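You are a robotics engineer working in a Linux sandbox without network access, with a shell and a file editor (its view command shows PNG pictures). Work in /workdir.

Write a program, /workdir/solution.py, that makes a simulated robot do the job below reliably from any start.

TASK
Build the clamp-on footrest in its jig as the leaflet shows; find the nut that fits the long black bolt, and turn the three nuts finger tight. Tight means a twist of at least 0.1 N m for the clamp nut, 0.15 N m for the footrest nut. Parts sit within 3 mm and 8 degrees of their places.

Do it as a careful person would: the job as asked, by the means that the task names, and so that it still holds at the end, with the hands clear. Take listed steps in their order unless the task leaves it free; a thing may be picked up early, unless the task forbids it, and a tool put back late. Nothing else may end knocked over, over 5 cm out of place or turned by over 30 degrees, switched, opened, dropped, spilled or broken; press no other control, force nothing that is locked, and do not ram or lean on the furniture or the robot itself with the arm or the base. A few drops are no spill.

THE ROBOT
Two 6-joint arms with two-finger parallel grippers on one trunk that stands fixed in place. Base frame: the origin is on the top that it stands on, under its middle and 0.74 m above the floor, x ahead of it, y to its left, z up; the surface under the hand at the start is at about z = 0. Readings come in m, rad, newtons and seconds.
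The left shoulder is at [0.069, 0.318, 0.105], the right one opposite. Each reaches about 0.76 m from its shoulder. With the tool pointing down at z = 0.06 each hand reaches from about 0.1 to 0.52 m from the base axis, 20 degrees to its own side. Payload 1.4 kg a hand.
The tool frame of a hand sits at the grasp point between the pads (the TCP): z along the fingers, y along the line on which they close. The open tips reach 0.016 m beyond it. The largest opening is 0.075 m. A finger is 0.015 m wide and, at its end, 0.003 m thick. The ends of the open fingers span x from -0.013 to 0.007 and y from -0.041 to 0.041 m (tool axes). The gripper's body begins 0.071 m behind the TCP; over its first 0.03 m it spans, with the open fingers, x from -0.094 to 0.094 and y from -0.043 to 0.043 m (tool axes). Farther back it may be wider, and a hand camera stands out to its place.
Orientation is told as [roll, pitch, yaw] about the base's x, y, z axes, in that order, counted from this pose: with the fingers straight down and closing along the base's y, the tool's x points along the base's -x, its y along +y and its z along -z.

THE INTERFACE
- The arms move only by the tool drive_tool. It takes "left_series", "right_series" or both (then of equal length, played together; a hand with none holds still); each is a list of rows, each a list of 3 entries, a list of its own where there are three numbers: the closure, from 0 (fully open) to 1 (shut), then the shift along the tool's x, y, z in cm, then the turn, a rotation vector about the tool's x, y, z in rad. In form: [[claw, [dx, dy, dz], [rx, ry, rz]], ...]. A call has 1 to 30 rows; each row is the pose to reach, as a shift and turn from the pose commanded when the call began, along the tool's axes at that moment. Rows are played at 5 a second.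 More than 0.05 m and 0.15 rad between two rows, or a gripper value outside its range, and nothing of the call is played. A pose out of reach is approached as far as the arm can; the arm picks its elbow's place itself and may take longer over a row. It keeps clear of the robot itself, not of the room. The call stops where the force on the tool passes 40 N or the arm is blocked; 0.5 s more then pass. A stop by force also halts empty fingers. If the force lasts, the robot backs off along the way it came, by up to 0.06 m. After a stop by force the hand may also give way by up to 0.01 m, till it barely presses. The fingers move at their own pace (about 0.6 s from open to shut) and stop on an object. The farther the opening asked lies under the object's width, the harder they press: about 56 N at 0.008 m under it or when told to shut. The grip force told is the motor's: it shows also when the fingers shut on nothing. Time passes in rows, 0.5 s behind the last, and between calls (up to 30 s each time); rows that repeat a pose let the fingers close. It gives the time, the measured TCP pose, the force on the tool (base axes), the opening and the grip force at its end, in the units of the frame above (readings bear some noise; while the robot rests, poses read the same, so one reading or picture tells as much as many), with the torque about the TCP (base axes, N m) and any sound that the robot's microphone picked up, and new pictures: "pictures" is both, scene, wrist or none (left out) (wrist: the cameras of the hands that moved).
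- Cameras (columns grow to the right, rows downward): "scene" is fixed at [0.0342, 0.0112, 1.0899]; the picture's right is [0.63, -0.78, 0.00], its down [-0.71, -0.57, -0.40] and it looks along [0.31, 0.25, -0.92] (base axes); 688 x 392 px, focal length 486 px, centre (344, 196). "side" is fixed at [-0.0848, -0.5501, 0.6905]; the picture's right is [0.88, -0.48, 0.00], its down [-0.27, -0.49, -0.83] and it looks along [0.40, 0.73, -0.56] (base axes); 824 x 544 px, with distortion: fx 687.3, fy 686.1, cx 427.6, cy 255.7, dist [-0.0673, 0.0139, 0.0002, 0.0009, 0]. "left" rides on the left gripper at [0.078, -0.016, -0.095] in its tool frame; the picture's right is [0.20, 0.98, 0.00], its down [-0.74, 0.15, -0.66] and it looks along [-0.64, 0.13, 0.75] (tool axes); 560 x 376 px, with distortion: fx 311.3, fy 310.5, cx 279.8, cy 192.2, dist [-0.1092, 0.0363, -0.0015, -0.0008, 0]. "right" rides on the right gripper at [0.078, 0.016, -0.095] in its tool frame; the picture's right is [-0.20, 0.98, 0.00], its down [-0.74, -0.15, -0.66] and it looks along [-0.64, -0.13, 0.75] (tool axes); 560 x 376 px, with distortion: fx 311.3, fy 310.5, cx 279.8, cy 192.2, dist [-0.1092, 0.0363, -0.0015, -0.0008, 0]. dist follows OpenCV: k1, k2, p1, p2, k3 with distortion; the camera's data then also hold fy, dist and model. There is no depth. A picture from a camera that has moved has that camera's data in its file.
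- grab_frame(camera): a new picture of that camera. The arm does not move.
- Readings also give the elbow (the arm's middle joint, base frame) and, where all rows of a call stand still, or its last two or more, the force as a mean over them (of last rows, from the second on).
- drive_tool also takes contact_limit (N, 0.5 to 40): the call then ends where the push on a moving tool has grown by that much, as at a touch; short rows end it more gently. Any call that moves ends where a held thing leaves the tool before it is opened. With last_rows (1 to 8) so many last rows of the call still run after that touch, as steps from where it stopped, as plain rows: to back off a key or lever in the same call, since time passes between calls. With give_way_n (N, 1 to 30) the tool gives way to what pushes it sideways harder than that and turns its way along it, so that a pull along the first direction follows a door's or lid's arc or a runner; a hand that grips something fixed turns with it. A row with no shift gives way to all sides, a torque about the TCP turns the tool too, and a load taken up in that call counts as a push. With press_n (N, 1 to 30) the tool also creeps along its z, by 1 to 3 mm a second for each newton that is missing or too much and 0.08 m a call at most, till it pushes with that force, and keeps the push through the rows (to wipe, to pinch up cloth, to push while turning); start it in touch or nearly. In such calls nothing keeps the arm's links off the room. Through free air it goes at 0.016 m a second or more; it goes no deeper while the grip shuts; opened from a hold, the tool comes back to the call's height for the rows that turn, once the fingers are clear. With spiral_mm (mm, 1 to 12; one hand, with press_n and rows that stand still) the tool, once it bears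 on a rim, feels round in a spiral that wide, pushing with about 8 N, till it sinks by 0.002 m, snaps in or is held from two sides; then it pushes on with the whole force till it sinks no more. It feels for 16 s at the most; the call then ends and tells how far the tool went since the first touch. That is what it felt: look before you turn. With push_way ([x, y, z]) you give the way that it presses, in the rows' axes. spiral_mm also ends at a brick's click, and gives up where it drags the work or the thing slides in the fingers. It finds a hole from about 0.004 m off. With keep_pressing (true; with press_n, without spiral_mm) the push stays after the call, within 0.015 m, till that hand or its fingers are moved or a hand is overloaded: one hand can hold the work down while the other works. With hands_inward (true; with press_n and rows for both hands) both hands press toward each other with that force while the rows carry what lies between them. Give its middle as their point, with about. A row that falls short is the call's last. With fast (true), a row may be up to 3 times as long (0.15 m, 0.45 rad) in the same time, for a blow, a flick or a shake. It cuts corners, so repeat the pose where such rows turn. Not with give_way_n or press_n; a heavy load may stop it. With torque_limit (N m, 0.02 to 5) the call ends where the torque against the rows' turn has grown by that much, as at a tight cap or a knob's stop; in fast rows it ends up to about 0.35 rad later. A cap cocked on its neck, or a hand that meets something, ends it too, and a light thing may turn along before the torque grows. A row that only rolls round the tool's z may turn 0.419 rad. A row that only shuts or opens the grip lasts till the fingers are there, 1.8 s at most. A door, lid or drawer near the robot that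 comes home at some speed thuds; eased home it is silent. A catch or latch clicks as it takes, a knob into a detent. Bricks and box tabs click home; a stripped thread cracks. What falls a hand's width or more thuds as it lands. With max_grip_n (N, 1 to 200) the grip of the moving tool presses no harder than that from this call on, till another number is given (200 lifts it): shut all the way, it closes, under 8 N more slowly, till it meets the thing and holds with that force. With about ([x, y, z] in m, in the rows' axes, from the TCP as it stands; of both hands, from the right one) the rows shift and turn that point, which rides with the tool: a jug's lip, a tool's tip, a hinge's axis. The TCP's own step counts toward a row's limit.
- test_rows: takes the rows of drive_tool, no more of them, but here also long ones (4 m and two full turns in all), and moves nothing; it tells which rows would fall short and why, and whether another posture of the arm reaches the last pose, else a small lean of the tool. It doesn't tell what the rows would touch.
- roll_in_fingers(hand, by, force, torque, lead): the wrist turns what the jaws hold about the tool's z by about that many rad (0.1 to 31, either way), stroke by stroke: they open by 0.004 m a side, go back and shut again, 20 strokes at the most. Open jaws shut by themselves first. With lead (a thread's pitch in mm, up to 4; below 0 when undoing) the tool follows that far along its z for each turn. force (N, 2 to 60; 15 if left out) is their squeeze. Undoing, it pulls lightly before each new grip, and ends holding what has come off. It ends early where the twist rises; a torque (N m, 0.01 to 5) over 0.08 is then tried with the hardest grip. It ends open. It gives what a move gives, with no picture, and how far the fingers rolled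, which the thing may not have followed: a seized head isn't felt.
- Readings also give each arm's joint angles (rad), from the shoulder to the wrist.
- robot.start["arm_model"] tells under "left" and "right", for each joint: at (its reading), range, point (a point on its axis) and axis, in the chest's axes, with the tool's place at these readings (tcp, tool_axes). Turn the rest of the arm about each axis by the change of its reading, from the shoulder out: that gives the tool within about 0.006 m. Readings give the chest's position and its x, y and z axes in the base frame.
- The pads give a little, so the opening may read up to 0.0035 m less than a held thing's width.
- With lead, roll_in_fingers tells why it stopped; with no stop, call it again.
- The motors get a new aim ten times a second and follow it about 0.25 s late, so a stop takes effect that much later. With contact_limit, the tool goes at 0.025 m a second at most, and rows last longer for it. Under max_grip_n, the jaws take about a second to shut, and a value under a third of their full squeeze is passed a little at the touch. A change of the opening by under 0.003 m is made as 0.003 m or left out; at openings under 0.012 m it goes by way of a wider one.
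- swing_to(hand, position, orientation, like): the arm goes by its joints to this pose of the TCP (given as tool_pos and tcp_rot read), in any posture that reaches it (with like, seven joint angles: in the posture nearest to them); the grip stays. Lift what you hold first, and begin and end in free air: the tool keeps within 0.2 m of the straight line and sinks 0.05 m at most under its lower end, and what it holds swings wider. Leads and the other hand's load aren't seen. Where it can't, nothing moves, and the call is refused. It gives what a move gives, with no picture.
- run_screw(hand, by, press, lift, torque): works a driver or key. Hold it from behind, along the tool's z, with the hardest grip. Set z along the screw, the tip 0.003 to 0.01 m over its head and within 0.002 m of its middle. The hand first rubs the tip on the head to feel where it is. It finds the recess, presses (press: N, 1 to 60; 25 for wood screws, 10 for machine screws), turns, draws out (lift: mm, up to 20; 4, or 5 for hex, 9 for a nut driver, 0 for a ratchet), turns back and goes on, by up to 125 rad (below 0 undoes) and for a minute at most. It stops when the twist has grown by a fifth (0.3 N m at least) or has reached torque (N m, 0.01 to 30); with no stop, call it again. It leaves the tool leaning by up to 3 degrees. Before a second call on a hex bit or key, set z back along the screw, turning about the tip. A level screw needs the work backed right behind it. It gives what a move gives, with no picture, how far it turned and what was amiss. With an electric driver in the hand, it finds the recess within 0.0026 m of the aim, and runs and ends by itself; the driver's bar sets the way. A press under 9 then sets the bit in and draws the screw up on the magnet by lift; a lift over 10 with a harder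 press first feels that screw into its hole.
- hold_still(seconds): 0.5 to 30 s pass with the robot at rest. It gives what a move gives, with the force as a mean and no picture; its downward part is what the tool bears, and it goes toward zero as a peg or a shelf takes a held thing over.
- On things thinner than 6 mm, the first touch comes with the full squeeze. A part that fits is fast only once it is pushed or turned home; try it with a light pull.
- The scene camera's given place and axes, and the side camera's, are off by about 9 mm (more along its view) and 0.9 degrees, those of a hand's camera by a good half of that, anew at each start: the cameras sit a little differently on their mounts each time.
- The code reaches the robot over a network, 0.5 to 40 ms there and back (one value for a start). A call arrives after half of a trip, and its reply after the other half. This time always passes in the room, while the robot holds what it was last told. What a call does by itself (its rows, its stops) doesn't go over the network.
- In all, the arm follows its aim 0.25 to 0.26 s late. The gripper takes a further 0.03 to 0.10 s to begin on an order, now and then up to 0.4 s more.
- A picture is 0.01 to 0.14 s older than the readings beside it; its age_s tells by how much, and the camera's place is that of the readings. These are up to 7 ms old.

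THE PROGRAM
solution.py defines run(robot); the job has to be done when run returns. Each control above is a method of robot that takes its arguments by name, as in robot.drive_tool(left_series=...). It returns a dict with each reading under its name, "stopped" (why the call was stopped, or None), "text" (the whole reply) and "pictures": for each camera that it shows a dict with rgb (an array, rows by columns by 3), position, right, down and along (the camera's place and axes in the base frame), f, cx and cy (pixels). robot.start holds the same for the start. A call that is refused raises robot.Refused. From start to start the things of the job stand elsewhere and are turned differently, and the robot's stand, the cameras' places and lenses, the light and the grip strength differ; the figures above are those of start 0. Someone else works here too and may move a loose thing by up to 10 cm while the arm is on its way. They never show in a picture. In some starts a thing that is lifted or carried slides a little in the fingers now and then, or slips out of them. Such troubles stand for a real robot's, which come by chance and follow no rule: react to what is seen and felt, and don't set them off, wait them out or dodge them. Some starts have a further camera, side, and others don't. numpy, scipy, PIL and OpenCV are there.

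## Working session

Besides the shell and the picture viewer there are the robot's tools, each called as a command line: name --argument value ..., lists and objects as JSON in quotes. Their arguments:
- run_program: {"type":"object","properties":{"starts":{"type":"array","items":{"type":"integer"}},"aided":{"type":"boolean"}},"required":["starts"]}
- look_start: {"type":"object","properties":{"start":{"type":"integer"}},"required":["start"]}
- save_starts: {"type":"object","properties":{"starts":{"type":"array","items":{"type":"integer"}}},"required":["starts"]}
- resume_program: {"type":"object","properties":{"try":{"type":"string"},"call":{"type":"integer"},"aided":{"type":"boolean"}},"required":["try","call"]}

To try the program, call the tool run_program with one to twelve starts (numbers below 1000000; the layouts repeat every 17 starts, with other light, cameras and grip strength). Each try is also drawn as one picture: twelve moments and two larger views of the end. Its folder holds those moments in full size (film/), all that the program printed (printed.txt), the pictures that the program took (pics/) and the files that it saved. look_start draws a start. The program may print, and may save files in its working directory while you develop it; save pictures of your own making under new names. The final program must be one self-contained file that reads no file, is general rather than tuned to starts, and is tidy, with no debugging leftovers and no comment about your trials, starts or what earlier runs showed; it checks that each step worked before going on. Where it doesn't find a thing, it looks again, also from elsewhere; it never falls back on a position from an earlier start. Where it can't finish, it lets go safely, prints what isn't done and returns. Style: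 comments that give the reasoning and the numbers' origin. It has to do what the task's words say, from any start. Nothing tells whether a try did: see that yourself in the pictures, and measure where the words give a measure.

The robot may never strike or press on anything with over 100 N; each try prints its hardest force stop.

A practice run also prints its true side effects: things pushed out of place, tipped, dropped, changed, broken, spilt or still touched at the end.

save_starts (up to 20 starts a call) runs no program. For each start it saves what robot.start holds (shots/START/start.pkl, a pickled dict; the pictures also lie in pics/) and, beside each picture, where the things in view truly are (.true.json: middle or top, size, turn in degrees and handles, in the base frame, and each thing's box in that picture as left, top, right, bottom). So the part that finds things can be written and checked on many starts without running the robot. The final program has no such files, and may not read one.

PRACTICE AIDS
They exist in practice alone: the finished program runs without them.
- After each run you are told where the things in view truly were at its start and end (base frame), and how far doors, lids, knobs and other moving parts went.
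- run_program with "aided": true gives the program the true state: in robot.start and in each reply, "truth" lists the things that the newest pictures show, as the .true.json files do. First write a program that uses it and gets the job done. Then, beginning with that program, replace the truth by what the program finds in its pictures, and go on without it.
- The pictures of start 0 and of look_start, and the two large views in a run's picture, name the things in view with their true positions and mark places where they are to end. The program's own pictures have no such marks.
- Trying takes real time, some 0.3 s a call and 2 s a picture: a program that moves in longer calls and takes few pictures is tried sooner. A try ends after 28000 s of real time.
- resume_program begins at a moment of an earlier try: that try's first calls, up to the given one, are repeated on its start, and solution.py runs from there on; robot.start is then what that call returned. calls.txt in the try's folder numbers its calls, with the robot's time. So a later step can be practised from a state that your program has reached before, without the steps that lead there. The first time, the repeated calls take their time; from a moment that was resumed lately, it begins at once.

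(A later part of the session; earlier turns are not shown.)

```bash
cd /workdir; cat src/f_plan.py src/i_grip.py
```

```text
# ---------------------------------------------------------------------------------- keeping clear

WAIST = Shape([cylinder(42, 0, 150, n=12)])
# Where a hand's camera may have a thing (right and down, in focal lengths): best over the fingers. The camera
# looks outward, so that what is close to the arm's base shows only between them or beside them.
SPOTS = ((0, -0.25), (0, 0.25), (-0.55, -0.2), (0.55, -0.2))


class Bench:
    """What stands on the table, and the ways round it."""

    def __init__(self, hands):
        self.hands = hands
        self.things = []
        # The camera's pole, as wide as its foot since the robot keeps that far off, and the arms' mounting plates.
        self.fixed = [Thing("pole", pose(), Shape([cylinder(55, 0, 900, n=12)], step=20))]
        self.fixed += [Thing("plate", pose((*hand.arm.base, 0)), Shape([box(-37, 37, -100, 100, 0, 6)]))
                       for hand in hands]
        # Till the leaflets have been seen, a row of them is assumed as near as they can stand.
        self.leaflets = [Thing("leaflet", pose((0.39, y, 0))) for y in (-0.63, -0.21, 0.21, 0.63)]
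        # The long bolt may stand so near the left arm's base that the upper arm knocks it over when it leans
        # out by 0.6 rad. So it leans less till that place has been seen.
        self.lean = 0.4

    def clearance(self, hand, q, opening=None, held=None, skip=(), floor=0.0):
        """How far the arm, gripper and held thing keep from everything else, up to 2 cm.

        q is a stack of joint angles, and floor a height, or one for each.
        """
        q = np.atleast_2d(q)
        out = np.full(len(q), -1.0)
        ok = hand.arm.room(q) > -0.01
        if not ok.any():
            return out
        gripper, radii, arm, thick = hand.balls(q[ok], hand.width if opening is None else opening)
        tool = hand.tool_at(q[ok])
        gap = np.minimum(0.5 * (hand.own_gap(q[ok]) + 0.007), 0.02)      # counted short, as it is known less well
        if held:
            load = apply(tool @ held.T, held.shape.points[::max(1, len(held.shape.points) // 150)])
            gripper, radii = np.concatenate([gripper, load], 1), np.r_[radii, np.zeros(load.shape[1])]
            gap = np.minimum(gap, np.where(load[..., 2] < 0.16, norm(load[..., :2] - hand.arm.base, axis=2), 1).min(1) - 0.045)
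        gap = np.minimum(gap, (gripper[..., 2] - radii).min(1) - np.broadcast_to(floor, len(q))[ok])
        gap = np.minimum(gap, arm[:, 3:, 2].min(1) - thick - min(np.max(floor), 0.11))
        points = np.concatenate([gripper, arm], 1)
        radii = np.r_[radii, np.full(arm.shape[1], thick)]
        gap = np.minimum(gap, self.apart(hand, q[ok]) - 0.02)
        if hand is self.hands[0]:
            gap[q[ok, 1] > max(self.lean, hand.q[1] + 0.01)] = 0
        # Only postures whose gripper or arm comes near a thing are looked at closely.
        hull = np.concatenate([apply(tool, np.array([[0, 0, -0.04]])), arm], 1)
        for thing in self.fixed + self.leaflets + self.things:
            back = inv(thing.T)
            rough = thing.shape.distance(apply(back, hull.reshape(-1, 3)), 0.16).reshape(len(hull), -1)
            near = (rough[:, 0] < 0.16) | (rough.min(1) < thick + 0.02)
            if near.any() and thing not in skip:
                local = apply(back, points[near].reshape(-1, 3))
                big = np.tile(radii > 0.0051, near.sum())
                distance = np.empty(len(local))
                distance[big] = thing.shape.distance(local[big], 0.02 + thick)
                distance[~big] = thing.shape.distance(local[~big], 0.025)
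                gap[near] = np.minimum(gap[near], (distance.reshape(near.sum(), -1) - radii).min(1))
        out[ok] = gap
        return out

    def apart(self, hand, q, other_q=None):
        """How far a stack of postures keeps from the other arm."""
        ours, radii = hand.bulk(q)
        theirs, their_radii = hand.other.bulk(np.atleast_2d(hand.other.q if other_q is None else other_q))
        return np.min([(norm(ours[:, :, None] - balls, axis=-1) - radii[:, None] - their_radii).min((1, 2))
                       for balls in theirs], 0)

    def robot_in(self, view):
        """The pixels of a hand's picture that show the arms, their plates or the pole."""
        camera = inv(view.T)
        mask = np.any([view.silhouette(thing.shape, camera @ thing.T) for thing in self.fixed], 0).astype(np.uint8)
        for hand in self.hands:
            _, _, arm, thick = hand.balls((view.q if view.hand is hand else hand.q)[None], OPEN)
            for ball in apply(camera, np.vstack([hand.column, arm[0, :12]])):
                if ball[2] > 0.05 and abs(ball[:2]).max() < 1.4 * ball[2]:
                    cv2.circle(mask, np.round(view.pixels(ball)).astype(int), int(view.focal[0] * thick / ball[2]), 1, -1)
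        return mask > 0

    def lowest(self, hand, q):
        gripper, radii, _, _ = hand.balls(q, hand.width)
        low = (gripper[..., 2] - radii).min(1)
        if hand.held:
            low = np.minimum(low, apply(hand.tool_at(q) @ hand.held.T, hand.held.shape.corners)[..., 2].min(1))
        return low

    def route(self, hand, goal):
        """Joint angles to pass on a free way to the goal.

        Low things that have no model, and parts that someone has moved, are cleared by a floor
        that rises from both ends of the way.
        """
        ends = np.array([hand.q, goal])
        places, lows = hand.tool_at(ends)[:, :3, 3], self.lowest(hand, ends)
        needs = np.minimum(self.clearance(hand, ends, held=hand.held) - 0.001, 0.012)

        def free(a, b):
            q = np.linspace(a, b, int(self.length(hand, a, b) / 0.015) + 3)
            away = hand.tool_at(q)[:, None, :3, 3] - places
            floor = np.minimum((lows - 0.015 + 0.7 * norm(away[..., :2], axis=2)).min(1), hand.floor - 0.012)
            need = np.minimum((needs + 0.1 * norm(away, axis=2)).min(1), 0.012)
            return all((self.clearance(hand, q[k::3], held=hand.held, floor=np.maximum(floor[k::3], 0))
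                        >= need[k::3]).all() for k in range(3))

        if min(needs) < -0.5:
            raise Trouble("a pose is out of reach")
        if free(*ends):
            return [goal]
        # Trees of ways grow from both ends till they meet: first straight up, then at random into the open.
        random = np.random.default_rng(0)
        trees = [[[q]] for q in ends]
        for attempt in range(500):
            i = attempt % 2
            way = trees[i][0 if attempt < 16 else random.integers(len(trees[i]))]
            if attempt < 16 or random.uniform() < 0.3:
                via = self.higher(hand, way[-1], 0.02 * (attempt // 2 % 8 + 1))
            else:
                open_air = random.uniform((-0.4, -0.4, 1.0, 0.9, 1.4, 0), (0.4, 0.4, 1.8, 1.5, 1.75, 0))
                open_air[[0, 5]] += way[-1][::5] + random.choice(3, 2) / 2 * (ends[1 - i] - way[-1])[::5]
                via = way[-1] + random.uniform(0.3, 1) * (open_air - way[-1])
            if hand.arm.room(via) > 0.03 and free(way[-1], via):
                trees[i].append(way + [via])
                for other in sorted(trees[1 - i], key=lambda other: norm(other[-1] - via))[:3]:
                    if free(via, other[-1]):
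                        path = (way + [via] + other[::-1])[::1 - 2 * i]
                        for k in range(len(path) - 2, 0, -1):
                            if free(path[k - 1], path[k + 1]):
                                del path[k]
                        return np.array(path[1:])
        raise Trouble("no free way")

    @staticmethod
    def higher(hand, q, height):
        """The posture so much higher; pitched outward and drawn in where the wrist is at its limit."""
        T, pitches = hand.tool_at(q), np.arange(0, 1.3, 0.1)
        out = np.r_[T[:2, 3] - hand.arm.base, 0]
        poses = pose(turn=np.outer(pitches, np.cross(out, (0, 0, 1)) / norm(out))) @ T
        poses[:, :3, 3] = T[:3, 3] + (0, 0, height) - np.outer(0.1 * pitches * (norm(out) > 0.42), out)
        postures = hand.solve(poses)
        return postures[(hand.arm.room(postures) > 0.03).argmax()]

    @staticmethod
    def length(hand, a, b):
        """About how far the gripper's farthest part goes between two postures."""
        T = hand.tool_at(np.linspace(a, b, 5))
        steps = inv(T[:-1]) @ T[1:]
        return (norm(steps[:, :3, 3], axis=1) + 0.12 * norm(turn_of(steps), axis=1)).sum()

    def travel(self, hand, goal, hold=4, opening=None):
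        """Go to these joint angles through free air. Each leg eases in and out, so no corner is cut."""
        path, at = [], hand.q
        for via in self.route(hand, goal):
            if norm(via - at) > 1e-6:
                n = int(max(self.length(hand, at, via) / (0.022 if hand.held else 0.03), abs(via - at).max() / 0.1)) + 2
                t = np.arange(1, n + 1) / n
                path += list(at + np.outer(t - 0.6 * np.sin(2 * PI * t) / (2 * PI), via - at))
                at = via
        hand.follow(path or [goal], hold=hold, opening=opening)

    @staticmethod
    def viewpoints(hand, point, distances, spot=SPOTS[0], lowest=0.6):
        """Postures from which the camera has a point at this spot of its picture, and the cameras' poses.

        The camera looks down by the lowest angle or more.
        """
        heading, dip, spin, distance = grid(np.arange(-PI, PI, 0.3), np.arange(lowest, 1.5, 0.17),
                                            np.arange(-PI, PI, 0.35), distances).T
        ray = np.array((*spot, 1)) / norm((*spot, 1))
        cameras = (pose(point) @ about("z", heading) @ about("y", PI / 2 + dip) @ about("z", spin) @ up(-distance)
                   @ pose(turn=np.cross(ray, (0, 0, 1)) / np.sinc(np.arccos(ray[2]) / PI)))
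        tools = cameras @ inv(hand.mount())
        q = hand.solve(tools)
        keep = np.flatnonzero((hand.arm.room(q) > 0.06) & (abs(q[:, 4] - PI / 2) < 1) & (tools[:, 2, 3] > hand.floor + TIP))
        keep = keep[hand.own_gap(q[keep]) > 0.025]
        return q[keep], cameras[keep]

    def first_clear(self, hand, q, margin=0.012):
        """The index of the first of these postures that is clear of everything, or None."""
        for first in range(0, len(q), 20):
            clear = self.clearance(hand, q[first:first + 20], held=hand.held, floor=hand.floor - margin) >= margin
            if clear.any():
                return first + int(clear.argmax())
        return None

    def postures_to_see(self, hand, point, count):
        """A few near postures from which a point shows from well different sides."""
        options = [self.viewpoints(hand, point, (0.16, 0.19, 0.22, 0.26, 0.31, 0.37), spot) for spot in SPOTS]
        q, cameras = map(np.concatenate, zip(*options))
        rays = cameras[:, :3, 3] - point
        distance = norm(rays, axis=1)
        rays /= distance[:, None]
        cost = 10 * distance + 1.5 * (np.arange(len(q)) >= len(options[0][0])) + 0.5 * (q[:, 4] - PI / 2) ** 2
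        posts = [Thing("waist", pose((*other.arm.base, 0)), WAIST) for other in self.hands]
        for thing in self.fixed + self.leaflets + self.things + posts:
            back = inv(thing.T)
            if thing.shape.distance(apply(back, point[None]), 1)[0] > 0.012:
                cost += 3 * thing.shape.hides(apply(back, point[None])[0], apply(back, cameras[:, :3, 3]), 0.01)
        chosen, at = [], hand.q
        while len(chosen) < count:
            order = np.argsort(cost + 0.3 * norm(q - at, axis=1))[:400]
            first = self.first_clear(hand, q[order])
            if first is None:
                break
            at = q[order[first]]
            chosen.append(at)
            cost += 3 * np.exp(-(norm(rays - rays[order[first]], axis=1) / 0.5) ** 2)
        return np.array(chosen)

    def posture_to_watch(self, watcher, hand, way):
        """A posture from which to see the jig and what the other hand holds, as that goes through these postures.

        It is to tell how far the part is from the holding hand's own camera. So the best view is the
        one in which the part's edges would move the most if it slid along that camera's rays.
        """
        held, tools, jig = hand.held, hand.tool_at(way), next(thing for thing in self.things if thing.kind == "jig")
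        part, theirs = tools[0] @ held.T, (tools[0] @ hand.mount())[:3, 3]
        points = apply(tools @ held.T, held.shape.points[::len(held.shape.points) // 40 + 1])
        middle, marks = points[0].mean(0), apply(jig.T, JIG.points[::10])
        options = [self.viewpoints(watcher, (middle + jig.centre) / 2, np.arange(0.2, 0.5, 0.04), spot, 0.25) for spot in SPOTS[:2]]
        q, cameras = map(np.concatenate, zip(*options))

        def shown(points):
            local = apply(inv(cameras), points.reshape(-1, 3))
            return (watcher.sample.shows(watcher.sample.pixels(local)) & (local[..., 2] > 0.1)).mean(1)

        eyes = cameras[:, :3, 3]
        merit = shown(points) ** 2 * shown(marks) / norm(eyes - middle, axis=1)
        order = np.argsort(-merit * norm(np.cross(unit(eyes - middle), theirs - middle), axis=1))[:1500]
        order = order[self.apart(watcher, q[order], way) > 0.05]
        order = order[:900:len(order) // 500 + 1]
        for i in order:
            k = held.shape.seen(apply(inv(part), eyes[None, i])[0])[::3]
            at = apply(part, held.shape.points[k])
            moves = (unit(np.cross(at - eyes[i], held.shape.tangents[k] @ part[:3, :3].T)) * unit(at - theirs)).sum(1)
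            for shape, T in hand.screens(tools[0]) + [(thing.shape, thing.T) for thing in self.fixed + self.things]:
                moves *= ~shape.hides(apply(inv(T), eyes[None, i])[0], apply(inv(T), at), 0)
            merit[i] *= norm(moves)
        order = order[np.argsort(-merit[order])]
        first = self.first_clear(watcher, q[order])
        if first is None:
            raise Trouble(f"the {watcher.side} hand cannot get a view of the jig")
        return q[order[first]]


# ---------------------------------------------------------------------------------- grips

# For each kind: the grips' places along its x, turns about its z (at 0 the fingers close along its y)
# and widths; the heights of the fingertips over its origin; and how much of the pads lies on it.
GRIPS = {
    "bolt": ([(0, yaw, 12) for yaw in (0, 15, 30, 45)], (45, 60, 75, 88), 12),
    "U-bolt": ([(0, 90, 46)], (36, 44), 12),
    "tube": ([(x, 0, 28) for x in (-28, -22, 22, 28)], (-6,), 11),
    "saddle": ([(-19, 0, 22.2), (19, 0, 22.2), (0, 0, 22.2), (0, 90, 58.2)], (3, 6), 10),
    "bracket": ([(x, yaw, 30) for x in range(-44, 29, 9) for yaw in (0, 180)], (-3, 0.5), 6),
    "rubber": ([(0, 0, 34)], (20, 32, 45, 56), 12),
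    "washer": ([(0, 0, 32)], (0.3,), 3),
    "clamp nut": ([(0, 0, 12.9)], (5.5,), 6),
    "footrest nut": ([(0, 0, 19)], (6,), 8),
}
PAD = np.array([(x, 0, z) for z in np.arange(-10, 14.51, 0.25) for x in np.arange(-30, 6.31, 0.35)]) * MM
PAD = PAD[FINGER.distance(PAD, 0.01) < 1e-6]
SQUEEZE = {"rubber": 14}        # in newtons, where it is not to be the hardest
GAP = 5 * MM            # between each open finger and the part


def leaning_grips(places, band):
    """The tool's poses, the widths and the costs of grips at some places, each with its width and cost.

    A place is a pose between the fingertips, and the pads hold on for a band above it. A grip may
    lean about the line on which the fingers close: the wrist cannot hold the tool upright high
    over the table, and the gripper has to keep clear of the long bolt.
    """
    found = []
    for pitch in np.arange(-1.2, 1.21, 0.1):
        leaning = about("y", pitch) @ DOWN
        pad = apply(leaning, PAD)
        lowest = pad[:, 2].min()
        middle = pad[pad[:, 2] < lowest + band, 0].mean()
        found += [(place @ pose((-middle, 0, -lowest)) @ leaning, width, cost + (pitch + 0.1) ** 2)
                  for place, width, cost in places]
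    return [np.array(column) for column in zip(*found)]


@functools.cache
def grips(kind):
    """All grips on a kind, in its own frame. Far from its middle, a part's weight twists it in the fingers."""
    places, heights, band = GRIPS[kind]
    return leaning_grips([(pose((x * MM, 0, height * MM)) @ about("z", np.radians(yaw)), width * MM,
                           (x / 80) ** 2 + 0.3 * (0 < height < 1))
                          for (x, yaw, width), height in itertools.product(places, heights)], band * MM)


def rough_grips(thing):
    """Grips that only serve to put a part elsewhere, however it lies; in its own frame.

    The fingers close level and low. They may start from beside the part, and draw it away from what is near.
    """
    back, places = inv(thing.T) @ thing.place, []
    points = apply(inv(back), thing.shape.points)
    is_round = LOOKS[thing.kind][1] < 2 and abs(thing.T[2, 2]) > 0.99
    for x in [0] if is_round else np.linspace(-0.3, 0.3, 5) * np.ptp(points[:, 0]):
        y, z = points[abs(points[:, 0] - x) < 6 * MM, 1:].T
        middle = (y.min() + y.max()) / 2
        height = z[abs(y - middle) > np.ptp(y) / 2 - 0.3 * MM].min()
        T = back @ pose((x, middle, max(height - 6 * MM, 0.7 * MM)))
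        places += [(T @ about("z", yaw), np.ptp(y), (x / 0.08) ** 2) for yaw in np.arange(0, 6.2, PI / 12 if is_round else PI)]
    T, widths, costs = leaning_grips(places, 8 * MM)
    body = thing.shape.distance(apply(T, BODY_BALLS[:, :3]).reshape(-1, 3), 0.04).reshape(len(T), -1)
    keep = (body - BODY_BALLS[:, 3]).min(1) > 2 * MM
    aside = np.outer((0, -0.5, 0.5, -1, 1), (OPEN - widths[keep]) / 2 - GAP)
    return ((T[keep] @ pose(np.multiply.outer(aside, (0, 1, 0)))).reshape(-1, 4, 4),
            (widths[keep] + 2 * abs(aside)).ravel(), (costs[keep] + 25 * abs(aside)).ravel())


def twins(kind):
    """The turns about its z that leave a part as it is."""
    return about("z", np.arange(0, 2 * PI - 0.01, LOOKS[kind][1] or PI / 12))


def raised(poses, heights):
    """For each pose, the way straight up from it."""
    return up(heights) @ poses[:, None]


def plan_grip(bench, hand, choices, ends, spurned=()):
    """The best of these grips for a part that has to go along one of the ways given for each end of its trip.

    Each end is a stack of ways, and each way a stack of the part's poses, from where it rests.
    spurned lists poses of the tool that have failed. Returns the cost, the grip's pose and width,
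    and which way to take at each end; or None.
    """
    T, widths, costs = choices
    paths, rough = [], []
    for ways in ends:
        tools = ways[:, None] @ T[:, None]
        paths.append(hand.solve(tools))
        x, y, z, height = np.moveaxis(tools[:, :, 0, 2], -1, 0)
        tips = height + TIP * z - 5 * MM * abs(x) - (widths / 2 + GAP) * abs(y)
        room = hand.arm.room(paths[-1]).min(2) * (tips > 0)
        rough.append(np.where(room > 0.03, 2 * ramp(room, 0.25, 0) ** 2, np.inf))
        rough[-1][room > 0.03] += ramp(hand.own_gap(paths[-1][room > 0.03]).min(1), 0.018, 0) ** 2
        for failed in spurned:
            off = inv(failed) @ tools[:, :, 0]
            rough[-1] += 2 * np.exp(-(norm(off[..., :3, 3], axis=-1) / 0.012) ** 2 - (3 - np.trace(off[..., :3, :3], 0, -2, -1)) / 0.15)
    bounds = costs + sum(cost.min(0) for cost in rough)
    best = None
    for j in np.argsort(bounds):
        if bounds[j] >= (best[0] - 0.05 if best else np.inf):
            break
        total, chosen = costs[j], []
        for q, cost in zip(paths, rough):
            ways = np.flatnonzero(np.isfinite(cost[:, j]))
            gap = bench.clearance(hand, q[ways, j].reshape(-1, 6), widths[j] + 2 * GAP).reshape(len(ways), -1)
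            # Where the part rests, the fingertips are meant to be close to what it rests on.
            least = gap[:, 1:].min(1)
            cost = np.where((gap[:, 0] > 0) & (least > 1.5 * MM), cost[ways, j] + 3 * ramp(least, 4.5 * MM, 0) ** 2, np.inf)
            limit = best[0] if best else np.inf
            k = next((k for k in np.argsort(cost) if total + cost[k] < limit and hand.allowed(q[ways[k], j])), None)
            if k is None:
                break
            total += cost[k]
            chosen.append(ways[k])
        else:
            best = total, T[j], widths[j], chosen
    return best


def still_gripped(part, tool, width, shifts):
    """Those of the shifts that leave some of a held part between the pads."""
    pad = apply(tool, PAD[::37] + (0, width / 2, 0))
    distance = part.shape.distance(apply(inv(part.T), (pad - shifts[:, None]).reshape(-1, 3)), 0.01)
    return shifts[(distance.reshape(len(shifts), -1).min(1) < 2.5 * MM) | (norm(shifts, axis=1) < 2 * MM)]


def between_pads(part, views, tool, width, others, touching):
    """The pose of a held part, which may have slid and swung between the pads; only upward if it touches something."""
    pads = tool @ up(0.008)

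    def shown(T):
        return sum(len(view.edges(part.shape, inv(view.T) @ T)[0]) for view in views) + 1

    def refined(T):
        """A pose in which less of the part shows fits more easily by chance, and counts less."""
        trial = Thing(part.kind, T, part.shape)
        trial.T = locate(trial, views, [2 * MM, 0.3 * MM, 2 * MM, 0.01, 0.04, 0.015], (5, 4, 3, 2, 2), others, pads)
        return trial.T, scan(trial, views, np.zeros((1, 3)))[1] * min(shown(trial.T) / shown(part.T) / 0.8, 1)

    def merit(trial):
        """Scores vary by 0.05 or so. Only a clearly better fit proves a slide, and small slides are the likelier."""
        slide = norm(apply(trial[0], part.shape.points) - apply(part.T, part.shape.points), axis=1).mean()
        return trial[1] - 0.08 * ramp(slide, 3 * MM, 7 * MM) - 3 * slide

    shifts = grid(np.arange(-30, 30.1, 1.2), [0], np.arange(-18, 30.1, 1.2)) @ tool[:3, :3].T * MM
    shifts = still_gripped(part, tool, width, shifts[shifts[:, 2] > (-2 * MM if touching else -1)])
    swings = inv(part.T) @ pads @ about("y", np.arange(-0.45, 0.46, 0.03)) @ inv(pads) @ part.T
    rough = [scan(part, views, shifts, [swing], slack=1.2 * MM) for swing in swings]
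    return max([refined(T) for T in [part.T] + [T for T, _ in sorted(rough, key=merit)[-5:]]], key=merit)[0]
```

```bash
cd /workdir; cat src/h_find.py src/b_shapes.py
```

```text
# ---------------------------------------------------------------------------------- finding parts

DARK, GREY, RED, BRASS, PAPER, BARE = range(6)
SILVER_NUTS = ("footrest nut", "oversize nut", "undersize nut")
# For each kind: its colour, and the turn about its z after which it looks the same (0: any).
LOOKS = {"bolt": (DARK, PI / 3), "U-bolt": (GREY, PI), "tube": (RED, PI), "saddle": (GREY, PI),
         "bracket": (DARK, 2 * PI), "rubber": (DARK, 0), "washer": (GREY, 0), "clamp nut": (BRASS, PI / 3),
         "puck": (BRASS, 0), "leaflet": (PAPER, 2 * PI), **{kind: (GREY, PI / 3) for kind in SILVER_NUTS}}
BLOCKS = {"bracket": "rest", "washer": "puck"}


def resting(kind, turn=np.eye(4), lift=0):
    """The pose of a part, so turned, with its middle over the origin and its lowest point at this height."""
    x, y, _ = turn[:3, :3] @ SHAPES[kind].centre
    return pose((-x, -y, lift - apply(turn, SHAPES[kind].corners)[:, 2].min())) @ turn


def lying_of(thing):
    """The resting pose with a thing's present tilt."""
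    return resting(thing.kind, pose(turn=turn_of(inv(thing.place) @ thing.T)))


def laid_out(kind):
    """The ways in which a part may be laid out: level, and some of them on a block or half off it."""
    turns = {"bracket": [about("x", s * a) for s in (-1, 1) for a in (0.35, 0.48, 0.6)] + [*about("y", (-0.1, 0.1))],
             "washer": [about("z", yaw) @ about("x", a) for yaw in np.arange(0, 2 * PI, PI / 4) for a in (0.35, 0.55)]}
    level = [resting(kind, lift=0.003 * (kind == "U-bolt"))]        # that one stands in a holder
    return level + [resting(kind, lift=0.01)] * (kind in BLOCKS) + [resting(kind, turn) for turn in turns.get(kind, [])]


def fallen(kind):
    """The ways in which a part may lie after a fall, with its axis along x: on its side, and upside down."""
    slope, spin = {"bolt": (0.035, PI / 6), "U-bolt": (0, PI / 2), "rubber": (0, 0)}.get(kind, (None, 0))
    if "nut" in kind:       # on its flange's rim and the top of a flat
        side = resting(kind, about("y", PI / 2 + 0.27) @ about("z", PI / 6))
        return [*(about("z", np.arange(0, 2 * PI, PI / 6)) @ side), resting(kind, about("y", PI))]
    return [] if slope is None else [*(about("z", (0, PI)) @ resting(kind, about("y", PI / 2 + slope) @ about("z", spin)))]


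def ramp(value, none, full):
    return np.clip((value - none) / (full - none), 0, 1)


def tones(rgb):
    """Logarithms of brightness, of red over blue and of red over green: light only adds to them."""
    log = np.log(cv2.GaussianBlur(rgb, (0, 0), 0.8).astype(np.float32) + 4)
    return np.dstack([log.mean(2), log[..., 0] - log[..., 2], log[..., 0] - log[..., 1]])


def table_tone(views, jig):
    """The tones of the mat round the jig, in this camera and this light."""
    around = apply(jig, np.vstack([ring(r, 0, n=40) for r in (105, 125)]) * MM)
    pixels = [view.project(around) for view in views]
    return np.median(np.vstack([view.read(tones(view.rgb), at[view.shows(at)]) for view, at in zip(views, pixels)]), 0)


def colours(view):
    """How much each pixel looks like each colour, from 0 to 1.

    Against the table, red over blue is -0.4 on grey, black and white things, -0.95 on the jig and
    +0.15 on brass; brightness is -0.4 to -1.4 on black, -0.3 to 0.4 on steel and 0.6 on paper;
    red over green is +1 on the tube. Brass differs so little that it is told by its contrasts.
    """
    light, warm, red = np.moveaxis(tones(view.rgb) - view.hand.table.astype(np.float32), 2, 0)
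    table = (abs(warm) < 0.12) & ~view.blind
    light = light - (np.median(light[table]) if table.mean() > 0.05 else 0)
    neutral = ramp(warm, -0.1, -0.25) * ramp(warm, -0.8, -0.6)
    black = np.maximum(ramp(light, -0.15, -0.45) * ramp(warm, -0.03, -0.18), ramp(light, -0.6, -0.9))
    busy = np.sqrt(cv2.GaussianBlur((light - cv2.GaussianBlur(light, (0, 0), 3)) ** 2, (0, 0), 1.5))
    return np.dstack([black * ramp(warm, -0.8, -0.6), neutral * ramp(light, -0.8, -0.45), ramp(red, 0.3, 0.55),
                      ramp(busy, 0.03, 0.1) * ramp(warm, -0.15, 0) * ramp(red, 0.15, 0.06),
                      neutral * ramp(light, 0, 0.3),
                      ramp(abs(warm), 0.2, 0.12) * ramp(busy, 0.035, 0.02)]).astype(np.float32)


class Chart:
    """The colours of the space over the table, at a few heights, averaged over some views.

    A point inside a thing has the thing's colour from every side, and a point beside it has not.
    """
    STEP = 2.5 * MM
    LEVELS = np.array([2, 6, 12, 24, 45, 65, 95]) * MM

    def __init__(self, bench, views, centre, half):
        self.views = views
        n = 4 * int(half / self.STEP / 2)
        self.corner = centre[:2] - (n - 1) / 2 * self.STEP
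        coarse = (np.arange(n // 4) * 4 + 1.5) * self.STEP
        points = grid(self.LEVELS, self.corner[0] + coarse, self.corner[1] + coarse)[:, [1, 2, 0]]
        total = np.zeros((len(self.LEVELS), n, n, 7), np.float32)
        for view in views:
            robot = bench.robot_in(view)
            image = np.dstack([colours(view) * ~robot[..., None], np.where(robot, 0.15, 1)])
            image = (image * ~view.blind[..., None]).astype(np.float32)
            local = apply(inv(view.T), points).reshape(len(self.LEVELS), n // 4, n // 4, 3)
            for level, at in zip(total, local):
                pixels = cv2.resize(view.pixels(at).astype(np.float32), (n, n))
                weight = cv2.resize(((at[..., 2] > 0.03) / (0.04 + (at ** 2).sum(2))).astype(np.float32), (n, n))
                for part in (slice(0, 4), slice(4, 7)):
                    level[..., part] += cv2.remap(np.ascontiguousarray(image[..., part]), pixels, None,
                                                  cv2.INTER_LINEAR) * weight[..., None]
        self.shares = total[..., :6] / (total[..., 6:] + 0.5)

    def place(self, cell):
        return np.r_[self.corner + np.multiply(cell, self.STEP), 0]

    def at(self, points, colour, level=0):
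        cells = np.round((points[..., :2] - self.corner) / self.STEP).astype(int)
        inside = ((cells >= 0) & (cells < self.shares.shape[1])).all(-1)
        cells = cells.clip(0, self.shares.shape[1] - 1)
        return inside * self.shares[level, cells[..., 0], cells[..., 1], colour]

    def bare(self):
        """Points of the table, 2 cm apart, with nothing within 3 cm."""
        clear = ndimage.minimum_filter(ndimage.uniform_filter(self.shares[0, ..., BARE], 5), 21, mode="constant") > 0.5
        return self.corner + np.argwhere(clear[::8, ::8]) * 8 * self.STEP

    def peaks(self, kind, rest, yaws, count, known=()):
        """Poses (the rest pose, turned and shifted) at which the kind's colour fills its shape and no more.

        They lie where bare table is near, and outside of the known things.
        """
        shape, colour = SHAPES[kind], LOOKS[kind][0]
        margin = 0.02 if kind == "leaflet" else 0.007
        reach = int((norm(apply(rest, shape.corners)[:, :2], axis=1).max() + margin) / self.STEP) + 1
        steps = np.arange(-reach, reach + 1) * self.STEP
        points = grid(self.LEVELS, steps, steps)[:, [1, 2, 0]]
        distance = shape.distance(apply(inv(rest), points), 2 * margin).reshape(-1, len(steps), len(steps))
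        inside = distance < 0.5 * MM
        beside = (distance > 0.35 * margin) & (distance < margin)
        if kind == "leaflet":       # only its front counts; behind it is the wall
            front = (points[:, 0] < 0.05).reshape(distance.shape) & (self.LEVELS < 0.03)[:, None, None]
            inside, beside = inside & front, beside & front
        beside &= inside.any((1, 2), keepdims=True)
        kernels = (inside / inside.sum() - beside / beside.sum()).astype(np.float32)
        scores = []
        for yaw in yaws:
            turn = cv2.getRotationMatrix2D((reach, reach), np.degrees(yaw), 1)
            scores.append(sum(cv2.filter2D(np.ascontiguousarray(level[..., colour]), -1,
                                           cv2.warpAffine(kernel, turn, kernel.shape), borderType=cv2.BORDER_CONSTANT)
                              for level, kernel in zip(self.shares, kernels) if kernel.any()))
        score, turn = np.max(scores, 0), np.argmax(scores, 0)
        score *= ndimage.uniform_filter(self.shares[0, ..., BARE], 33) > 0.12
        cells = np.argwhere((score == ndimage.maximum_filter(score, 61 if kind == "leaflet" else 9)) & (score > 0.1))
        found = []
        for cell in sorted(map(tuple, cells), key=lambda cell: -score[cell]):
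            thing = Thing(kind, pose(self.place(cell)) @ about("z", yaws[turn[cell]]) @ rest)
            thing.rest, thing.score = rest, score[cell]
            foot = thing.centre[None] * (1, 1, 0) + (0, 0, 0.003)
            if all(other.shape.distance(apply(inv(other.T), foot), 0.01) > 0.002 for other in known):
                found.append(thing)
            if len(found) == count:
                break
        return found

    def best_views(self, thing, count):
        """The nearest views that show most of the thing."""
        def merit(view):
            local = apply(inv(view.T) @ thing.T, thing.shape.points[::5])
            share = (view.shows(view.pixels(local)) & (local[:, 2] > 0.03)).mean()
            return (share > 0.6) * share ** 2 / norm(local.mean(0))
        return sorted(filter(merit, self.views), key=merit)[::-1][:count]


def freedom(thing):
    """The doubt in a loose thing's pose. Only one that leans on a block may have any height and tilt."""
    aslant = 0.05 < tilt_of(thing.rest) < 1
    return np.array([2 * MM, 2 * MM, 2 * MM * aslant, 0.1 * aslant, 0.1 * aslant, 0.1])


def agreement(thing, views, others):
    """A thing's score. The views disagree by as much as the nuts differ in size, so each gets its own shift."""
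    return np.mean([scan(thing, [view], square(3 * MM, 0.5 * MM), others=others)[1] for view in views] or 0)


def refine(kind, place, rests, views, others=()):
    """The thing of this kind that fits best near a place, lying in one of these ways."""
    trials, span = [], 6 * MM + 0.09 * SHAPES[kind].radius
    for rest in rests:
        period = LOOKS[kind][1] if abs(rest[2, 2]) > 0.99 else 0 if SHAPES[kind].radius < 0.02 else PI
        yaws = np.arange(0, PI / 3, PI / 12) if 0 < period < 2 else np.arange(-0.1, 0.11, 0.05) if period else [0]
        thing = Thing(kind, place @ rest)
        turns = inv(rest) @ about("z", np.r_[yaws, np.add(yaws, PI)] if kind == "bracket" else yaws) @ rest
        thing.T, thing.score = scan(thing, views, square(span, 1 * MM), turns, others)
        thing.rests, thing.rest = rests, rest
        trials.append(thing)
    trials = sorted(trials, key=lambda thing: -thing.score)[:3]
    for thing in trials:
        if thing.score > 0.12:
            thing.T = locate(thing, views, freedom(thing), (3, 3, 2, 2), others)
        thing.score = agreement(thing, views, others)
    return max(trials, key=lambda thing: thing.score - 0.03 * (tilt_of(thing.rest) > 0.05))


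def candidates(chart, kind, known, may_have_fallen=False):
    """The things of this kind that the chart and its pictures suggest."""
    groups = [laid_out(kind)]
    if may_have_fallen and "nut" in kind:       # these make the same blot however they lie
        groups[0] += fallen(kind)
    elif may_have_fallen and fallen(kind):
        groups.append(fallen(kind))
    found = []
    for rests in groups:
        yaws = [0] if LOOKS[kind][1] < 2 and tilt_of(rests[0]) < 1 else np.arange(0, PI, PI / 16)
        for blot in chart.peaks(kind, rests[0], yaws, 10, known):
            views = chart.best_views(blot, 4)
            found.append(refine(kind, blot.place, rests, views))
            found[-1].score = (found[-1].score + 0.5 * blot.score) * min(len(views) / 3, 1)
    return found


def find(chart, kinds, known):
    """The likeliest thing of each of these kinds, as far as there is one. Each place goes to what fits it best."""
    found, wanted = [], list(kinds)
    for thing in sorted((thing for kind in sorted(set(kinds)) for thing in candidates(chart, kind, known)),
                        key=lambda thing: -thing.score):
        if thing.kind in wanted and not any(overlap(thing, other) for other in found):
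            wanted.remove(thing.kind)
            found.append(thing)
    return found


def find_block(thing, yaw, views, others):
    """The block that a thing lies or leans on, which stands square to the jig; or None."""
    shape, best = SHAPES[BLOCKS[thing.kind]], None
    for shift in square(thing.shape.radius + shape.radius, 10 * MM):
        block = Thing(BLOCKS[thing.kind], pose(thing.centre * (1, 1, 0) + shift) @ about("z", yaw))
        if overlap(block, thing, -8 * MM):
            block.T, block.score = scan(block, views, square(5 * MM, 1 * MM), others=[thing, *others])
            if block.score > (best.score if best else 0.25) and not any(overlap(block, other) for other in others):
                best = block
    return best


def overlap(a, b, depth=1 * MM):
    return any(p.shape.distance(apply(inv(p.T) @ q.T, q.shape.points[::7]), 0.01).min() < -depth
               for p, q in ((a, b), (b, a))) or norm((a.centre - b.centre)[:2]) < 0.008


# ---------------------------------------------------------------------------------- shapes

def ring(radius, z, x=0, y=0, n=24):
    angle = np.arange(n) * 2 * PI / n
    return np.c_[x + radius * np.cos(angle), y + radius * np.sin(angle), np.full(n, float(z))]


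def cylinder(radius, z0, z1, x=0, y=0, n=24):
    return np.vstack([ring(radius, z0, x, y, n), ring(radius, z1, x, y, n)])


def box(x0, x1, y0, y1, z0, z1):
    return grid((x0, x1), (y0, y1), (z0, z1))


class Shape:
    """Convex solids with points along their edges.

    Of smooth solids only the outline shows. Holes are loops on faces that look up, grooves are
    loops round the z axis, and lines show from the +x side.
    """

    def __init__(self, solids, holes=(), smooth=(), grooves=(), lines=(), step=1.2):
        self.solids = [points * MM for points in list(solids) + list(smooth)]
        self.corners = np.vstack(self.solids)
        self.planes, edges = [], []
        for k, points in enumerate(self.solids):
            hull = ConvexHull(points)
            self.planes.append(np.unique(hull.equations.round(6), axis=0))
            faces = hull.equations[:, :3]
            for f, (corners, neighbours) in enumerate(zip(hull.simplices, hull.neighbors)):
                for j, g in enumerate(neighbours):
                    cos = faces[f] @ faces[g]
                    if g > f and cos < 0.9999 and (k < len(solids) or cos > 0.8):
                        edges.append([*points[np.delete(corners, j)], faces[f], faces[g]])
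        for loop in holes:
            edges += [[a * MM, b * MM, (0, 0, 1), (0, 0, 1)] for a, b in zip(loop, np.roll(loop, 1, 0))]
        for loop in grooves:
            outward = loop * (1, 1, 0) / norm(loop[:, :2], axis=1)[:, None]
            edges += [[a * MM, b * MM, n, n] for a, b, n in zip(loop, np.roll(loop, 1, 0), outward)]
        for line in lines:
            edges += [[a * MM, b * MM, (1, 0, 0), (1, 0, 0)] for a, b in zip(line, line[1:])]
        a, b, left, right = np.transpose(edges, (1, 0, 2))
        length = norm(b - a, axis=1)
        count = np.maximum(1, np.round(length / (step * MM))).astype(int)
        e = np.repeat(np.arange(len(a)), count)
        along = np.concatenate([(np.arange(n) + 0.5) / n for n in count])
        self.points = a[e] + (b - a)[e] * along[:, None]
        self.tangents = ((b - a) / length[:, None])[e]
        self.faces = np.stack([left[e], right[e]])
        cos = (left * right).sum(1)[e]
        self.sharp = (cos < 0.8) | (cos > 0.99999)
        self.balls = [self.ball(points) for points in self.solids]
        self.centre, self.radius = self.ball(self.corners)

    @staticmethod
    def ball(points):
        centre = (points.max(0) + points.min(0)) / 2
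        return centre, norm(points - centre, axis=1).max()

    def hides(self, eye, points, grow):
        """Which points lie behind the solids, grown by so much, as seen from the eye."""
        length = norm(points - eye, axis=1)
        rays = (points - eye) / length[:, None]
        hidden = np.zeros(len(points), bool)
        for planes, (centre, radius) in zip(self.planes, self.balls):
            off = centre - eye
            k = np.flatnonzero((off @ off - (rays @ off) ** 2 < (radius + abs(grow)) ** 2) & ~hidden)
            slope = rays[k] @ planes[:, :3].T + 1e-12
            cut = (grow - planes[:, :3] @ eye - planes[:, 3]) / slope
            enter, leave = np.where(slope < 0, cut, 0).max(1), np.where(slope > 0, cut, 9).min(1)
            hidden[k] = (enter < leave) & (enter < length[k])
        return hidden

    def seen(self, eye):
        """The edge points that show from the eye: sharp edges that face it, and the outline."""
        rays = eye - self.points
        a, b = (self.faces * rays).sum(2) / norm(rays, axis=1)
        k = np.flatnonzero(np.where(self.sharp, np.maximum(a, b) > 0.05, a * b < 0))
        return k[~self.hides(eye, self.points[k], -0.15 * MM)]

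    def distance(self, points, within):
        """How far the points are from the solids (at least; negative inside), up to 'within'."""
        out = np.full(len(points), float(within))
        near = np.flatnonzero(((points - self.centre) ** 2).sum(1) < (self.radius + within) ** 2)
        for planes, (centre, radius) in zip(self.planes, self.balls):
            k = near[((points[near] - centre) ** 2).sum(1) < (radius + within) ** 2]
            out[k] = np.minimum(out[k], (points[k] @ planes[:, :3].T + planes[:, 3]).max(1))
        return out


# The sizes below were measured on the parts with the calibrated hand camera. Each part has its
# origin in the middle of its underside and its length along x; the tube's is in its middle.
LEG = 19                # half the distance between the U-bolt's legs
U_Y, POST_Y = 27.5, -44.5       # where the U-bolt and the long bolt stand in the jig
BRACKET_HOLES = ((4.5, -45.5), (4.5, -7.5), (7.4, 45.5))


def jig_shape():
    solids = [box(-63.7, 63.7, -72.15, 72.15, 0, 11.8), cylinder(17.9, 11.8, 46.5, y=POST_Y, n=32),
              cylinder(18, 46.5, 54, y=POST_Y, n=6)]
    for s in (-1, 1):
        solids += [box(s * 58.4, s * 60.9, U_Y - 20, U_Y + 20, 11.8, 34),                 # a cradle's end
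                   box(-8.9, 8.9, U_Y + s * 25.4, U_Y + s * 29, 11.8, 36)]                # a fork's back
        for t in (-1, 1):
            solids += [box(s * 46.1, s * 58.4, U_Y + t * 14.5, U_Y + t * 20, 11.8, 33.2),  # their sides
                       box(s * 4.3, s * 8.9, U_Y + t * 15.5, U_Y + t * 25.4, 11.8, 33.1),
                       cylinder(4.3, 11.8, 15.1, s * 56, t * 64.5, 6)]                     # a screw
    return Shape(solids, [ring(12.86, 54, y=POST_Y, n=6)], step=2.5)


def u_bolt_shape():
    rings = [apply(about("y", a), ring(4, 0, x=LEG, n=16)) + (0, 0, 23) for a in np.linspace(0, PI, 11)]
    return Shape([cylinder(4, 60, 61, s * LEG, n=16) for s in (-1, 1)],
                 smooth=[cylinder(4, 23, 60, s * LEG, n=16) for s in (-1, 1)]
                 + [np.vstack(pair) for pair in zip(rings, rings[1:])])


def rubber_shape(width=34, grooves=()):
    """It squashes to the width between the fingers."""
    squash = (1, width / 34, 1)
    return Shape([np.vstack([cylinder(16.9, 1.5, 70.5, n=32), cylinder(14.2, 0, 72, n=32)]) * squash],
                 [ring(6.8, 72) * squash], grooves=[ring(16.9, z, n=32) * squash for z in grooves])


def nut_shape(flange, corner, hole, height):
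    return Shape([cylinder(flange, 0, 1.8), cylinder(corner, 1.8, height, n=6)], [ring(hole, height)], step=0.8)


def finger_shape():
    """The finger on the tool's +y side, with its inner face at y = 0: (z, back edge, thickness)."""
    cuts = [(14.5, -6, 2.7), (3, -14.8, 4.7), (-17, -33, 9.5), (-37, -51, 17.5), (-55, -80, 25), (-68, -94, 25)]
    layers = [box(back, 6.3, 0, thick, z, z)[::2] for z, back, thick in cuts]
    return Shape([np.vstack(pair) for pair in zip(layers, layers[1:])])


def open_fingers_outline():
    """The open fingers' outline as their camera sees it: each one's outer front and inner back edge."""
    front = [(6.2, 22.4, -48.2), (6.3, 15.9, -32.7), (6.4, 8.5, -15.5), (6, 7, -9.4), (6.4, 4.5, 3.2), (6, 3, 13.1)]
    back = [(5, 0, 14.5), (-6.1, -0.1, 13.5), (-8.8, -0.2, 10.1), (-18.2, -0.1, 0), (-28.9, 0.7, -11.9),
            (-40.8, 1.5, -25), (-51.3, 2.2, -36.7)]
    lines = [np.add(line, (0, 37.5, 0)) * (1, s, 1) for line in (front, back) for s in (-1, 1)]
    return Shape([box(-94, -84, -10, 10, -90, -71)], lines=lines, step=2)


JIG = jig_shape()
FINGER = finger_shape()
OPEN_FINGERS = open_fingers_outline()
TIP = 14.5 * MM         # how far the fingertips reach beyond the TCP
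SHAPES = {
    "bolt": Shape([cylinder(11, 0, 7.5, n=6), cylinder(6, 7.5, 105)]),
    "U-bolt": u_bolt_shape(),
    "tube": Shape([cylinder(r, -half, half, n=32)[:, [2, 0, 1]] for r, half in ((14, 52), (13.9, 55))]),
    "saddle": Shape([box(-29.1, 29.1, -11.1, 11.1, 0, 14)], [ring(4.35, 14, s * LEG) for s in (-1, 1)]),
    "bracket": Shape([np.vstack([cylinder(15, 0, 6, s * 45.5) for s in (-1, 1)])],
                     [ring(r, 6, x) for r, x in BRACKET_HOLES]),
    "rubber": rubber_shape(),
    "washer": Shape([cylinder(16, 0, 3, n=32)], [ring(7.5, 3)]),
    "clamp nut": nut_shape(8.9, 7.45, 4.3, 11),
    "footrest nut": nut_shape(13, 11, 7, 14),           # M12, as the long bolt is
    "oversize nut": nut_shape(15, 12.8, 8.4, 15),
    "undersize nut": nut_shape(11.5, 9.5, 6.2, 13),
    "rest": Shape([box(-39, 39, -21.2, 21.2, 0, 2.8)] + [box(s * 39, s * 44.5, -21.2, 21.2, 0, 10) for s in (-1, 1)]),
    "puck": Shape([cylinder(10, 0, 10)]),               # the wooden blocks under the bracket and the washer
    # A3 card that leans back at 63 degrees; its origin is in the middle of its front edge.
    "leaflet": Shape([np.array([(x, y, z) for x, z in ((0, 0), (135, 265), (193, 0)) for y in (-210, 210)], float)], step=6),
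}


class Thing:
    """A shape at a pose."""

    def __init__(self, kind, T, shape=None):
        self.kind, self.T, self.shape = kind, T, shape or SHAPES[kind]
        self.score = 0          # how well it fits the pictures
        self.rests = None       # of a loose thing: the ways in which it may be lying
        self.rest = np.eye(4)   # and the one in which it does
        self.sure = False       # whether it has been seen from near

    @property
    def centre(self):
        return apply(self.T, self.shape.centre[None])[0]

    @property
    def place(self):
        """The level pose on the table under its middle."""
        return pose(self.centre * (1, 1, 0)) @ about("z", yaw_of(self.T @ inv(self.rest)))
```

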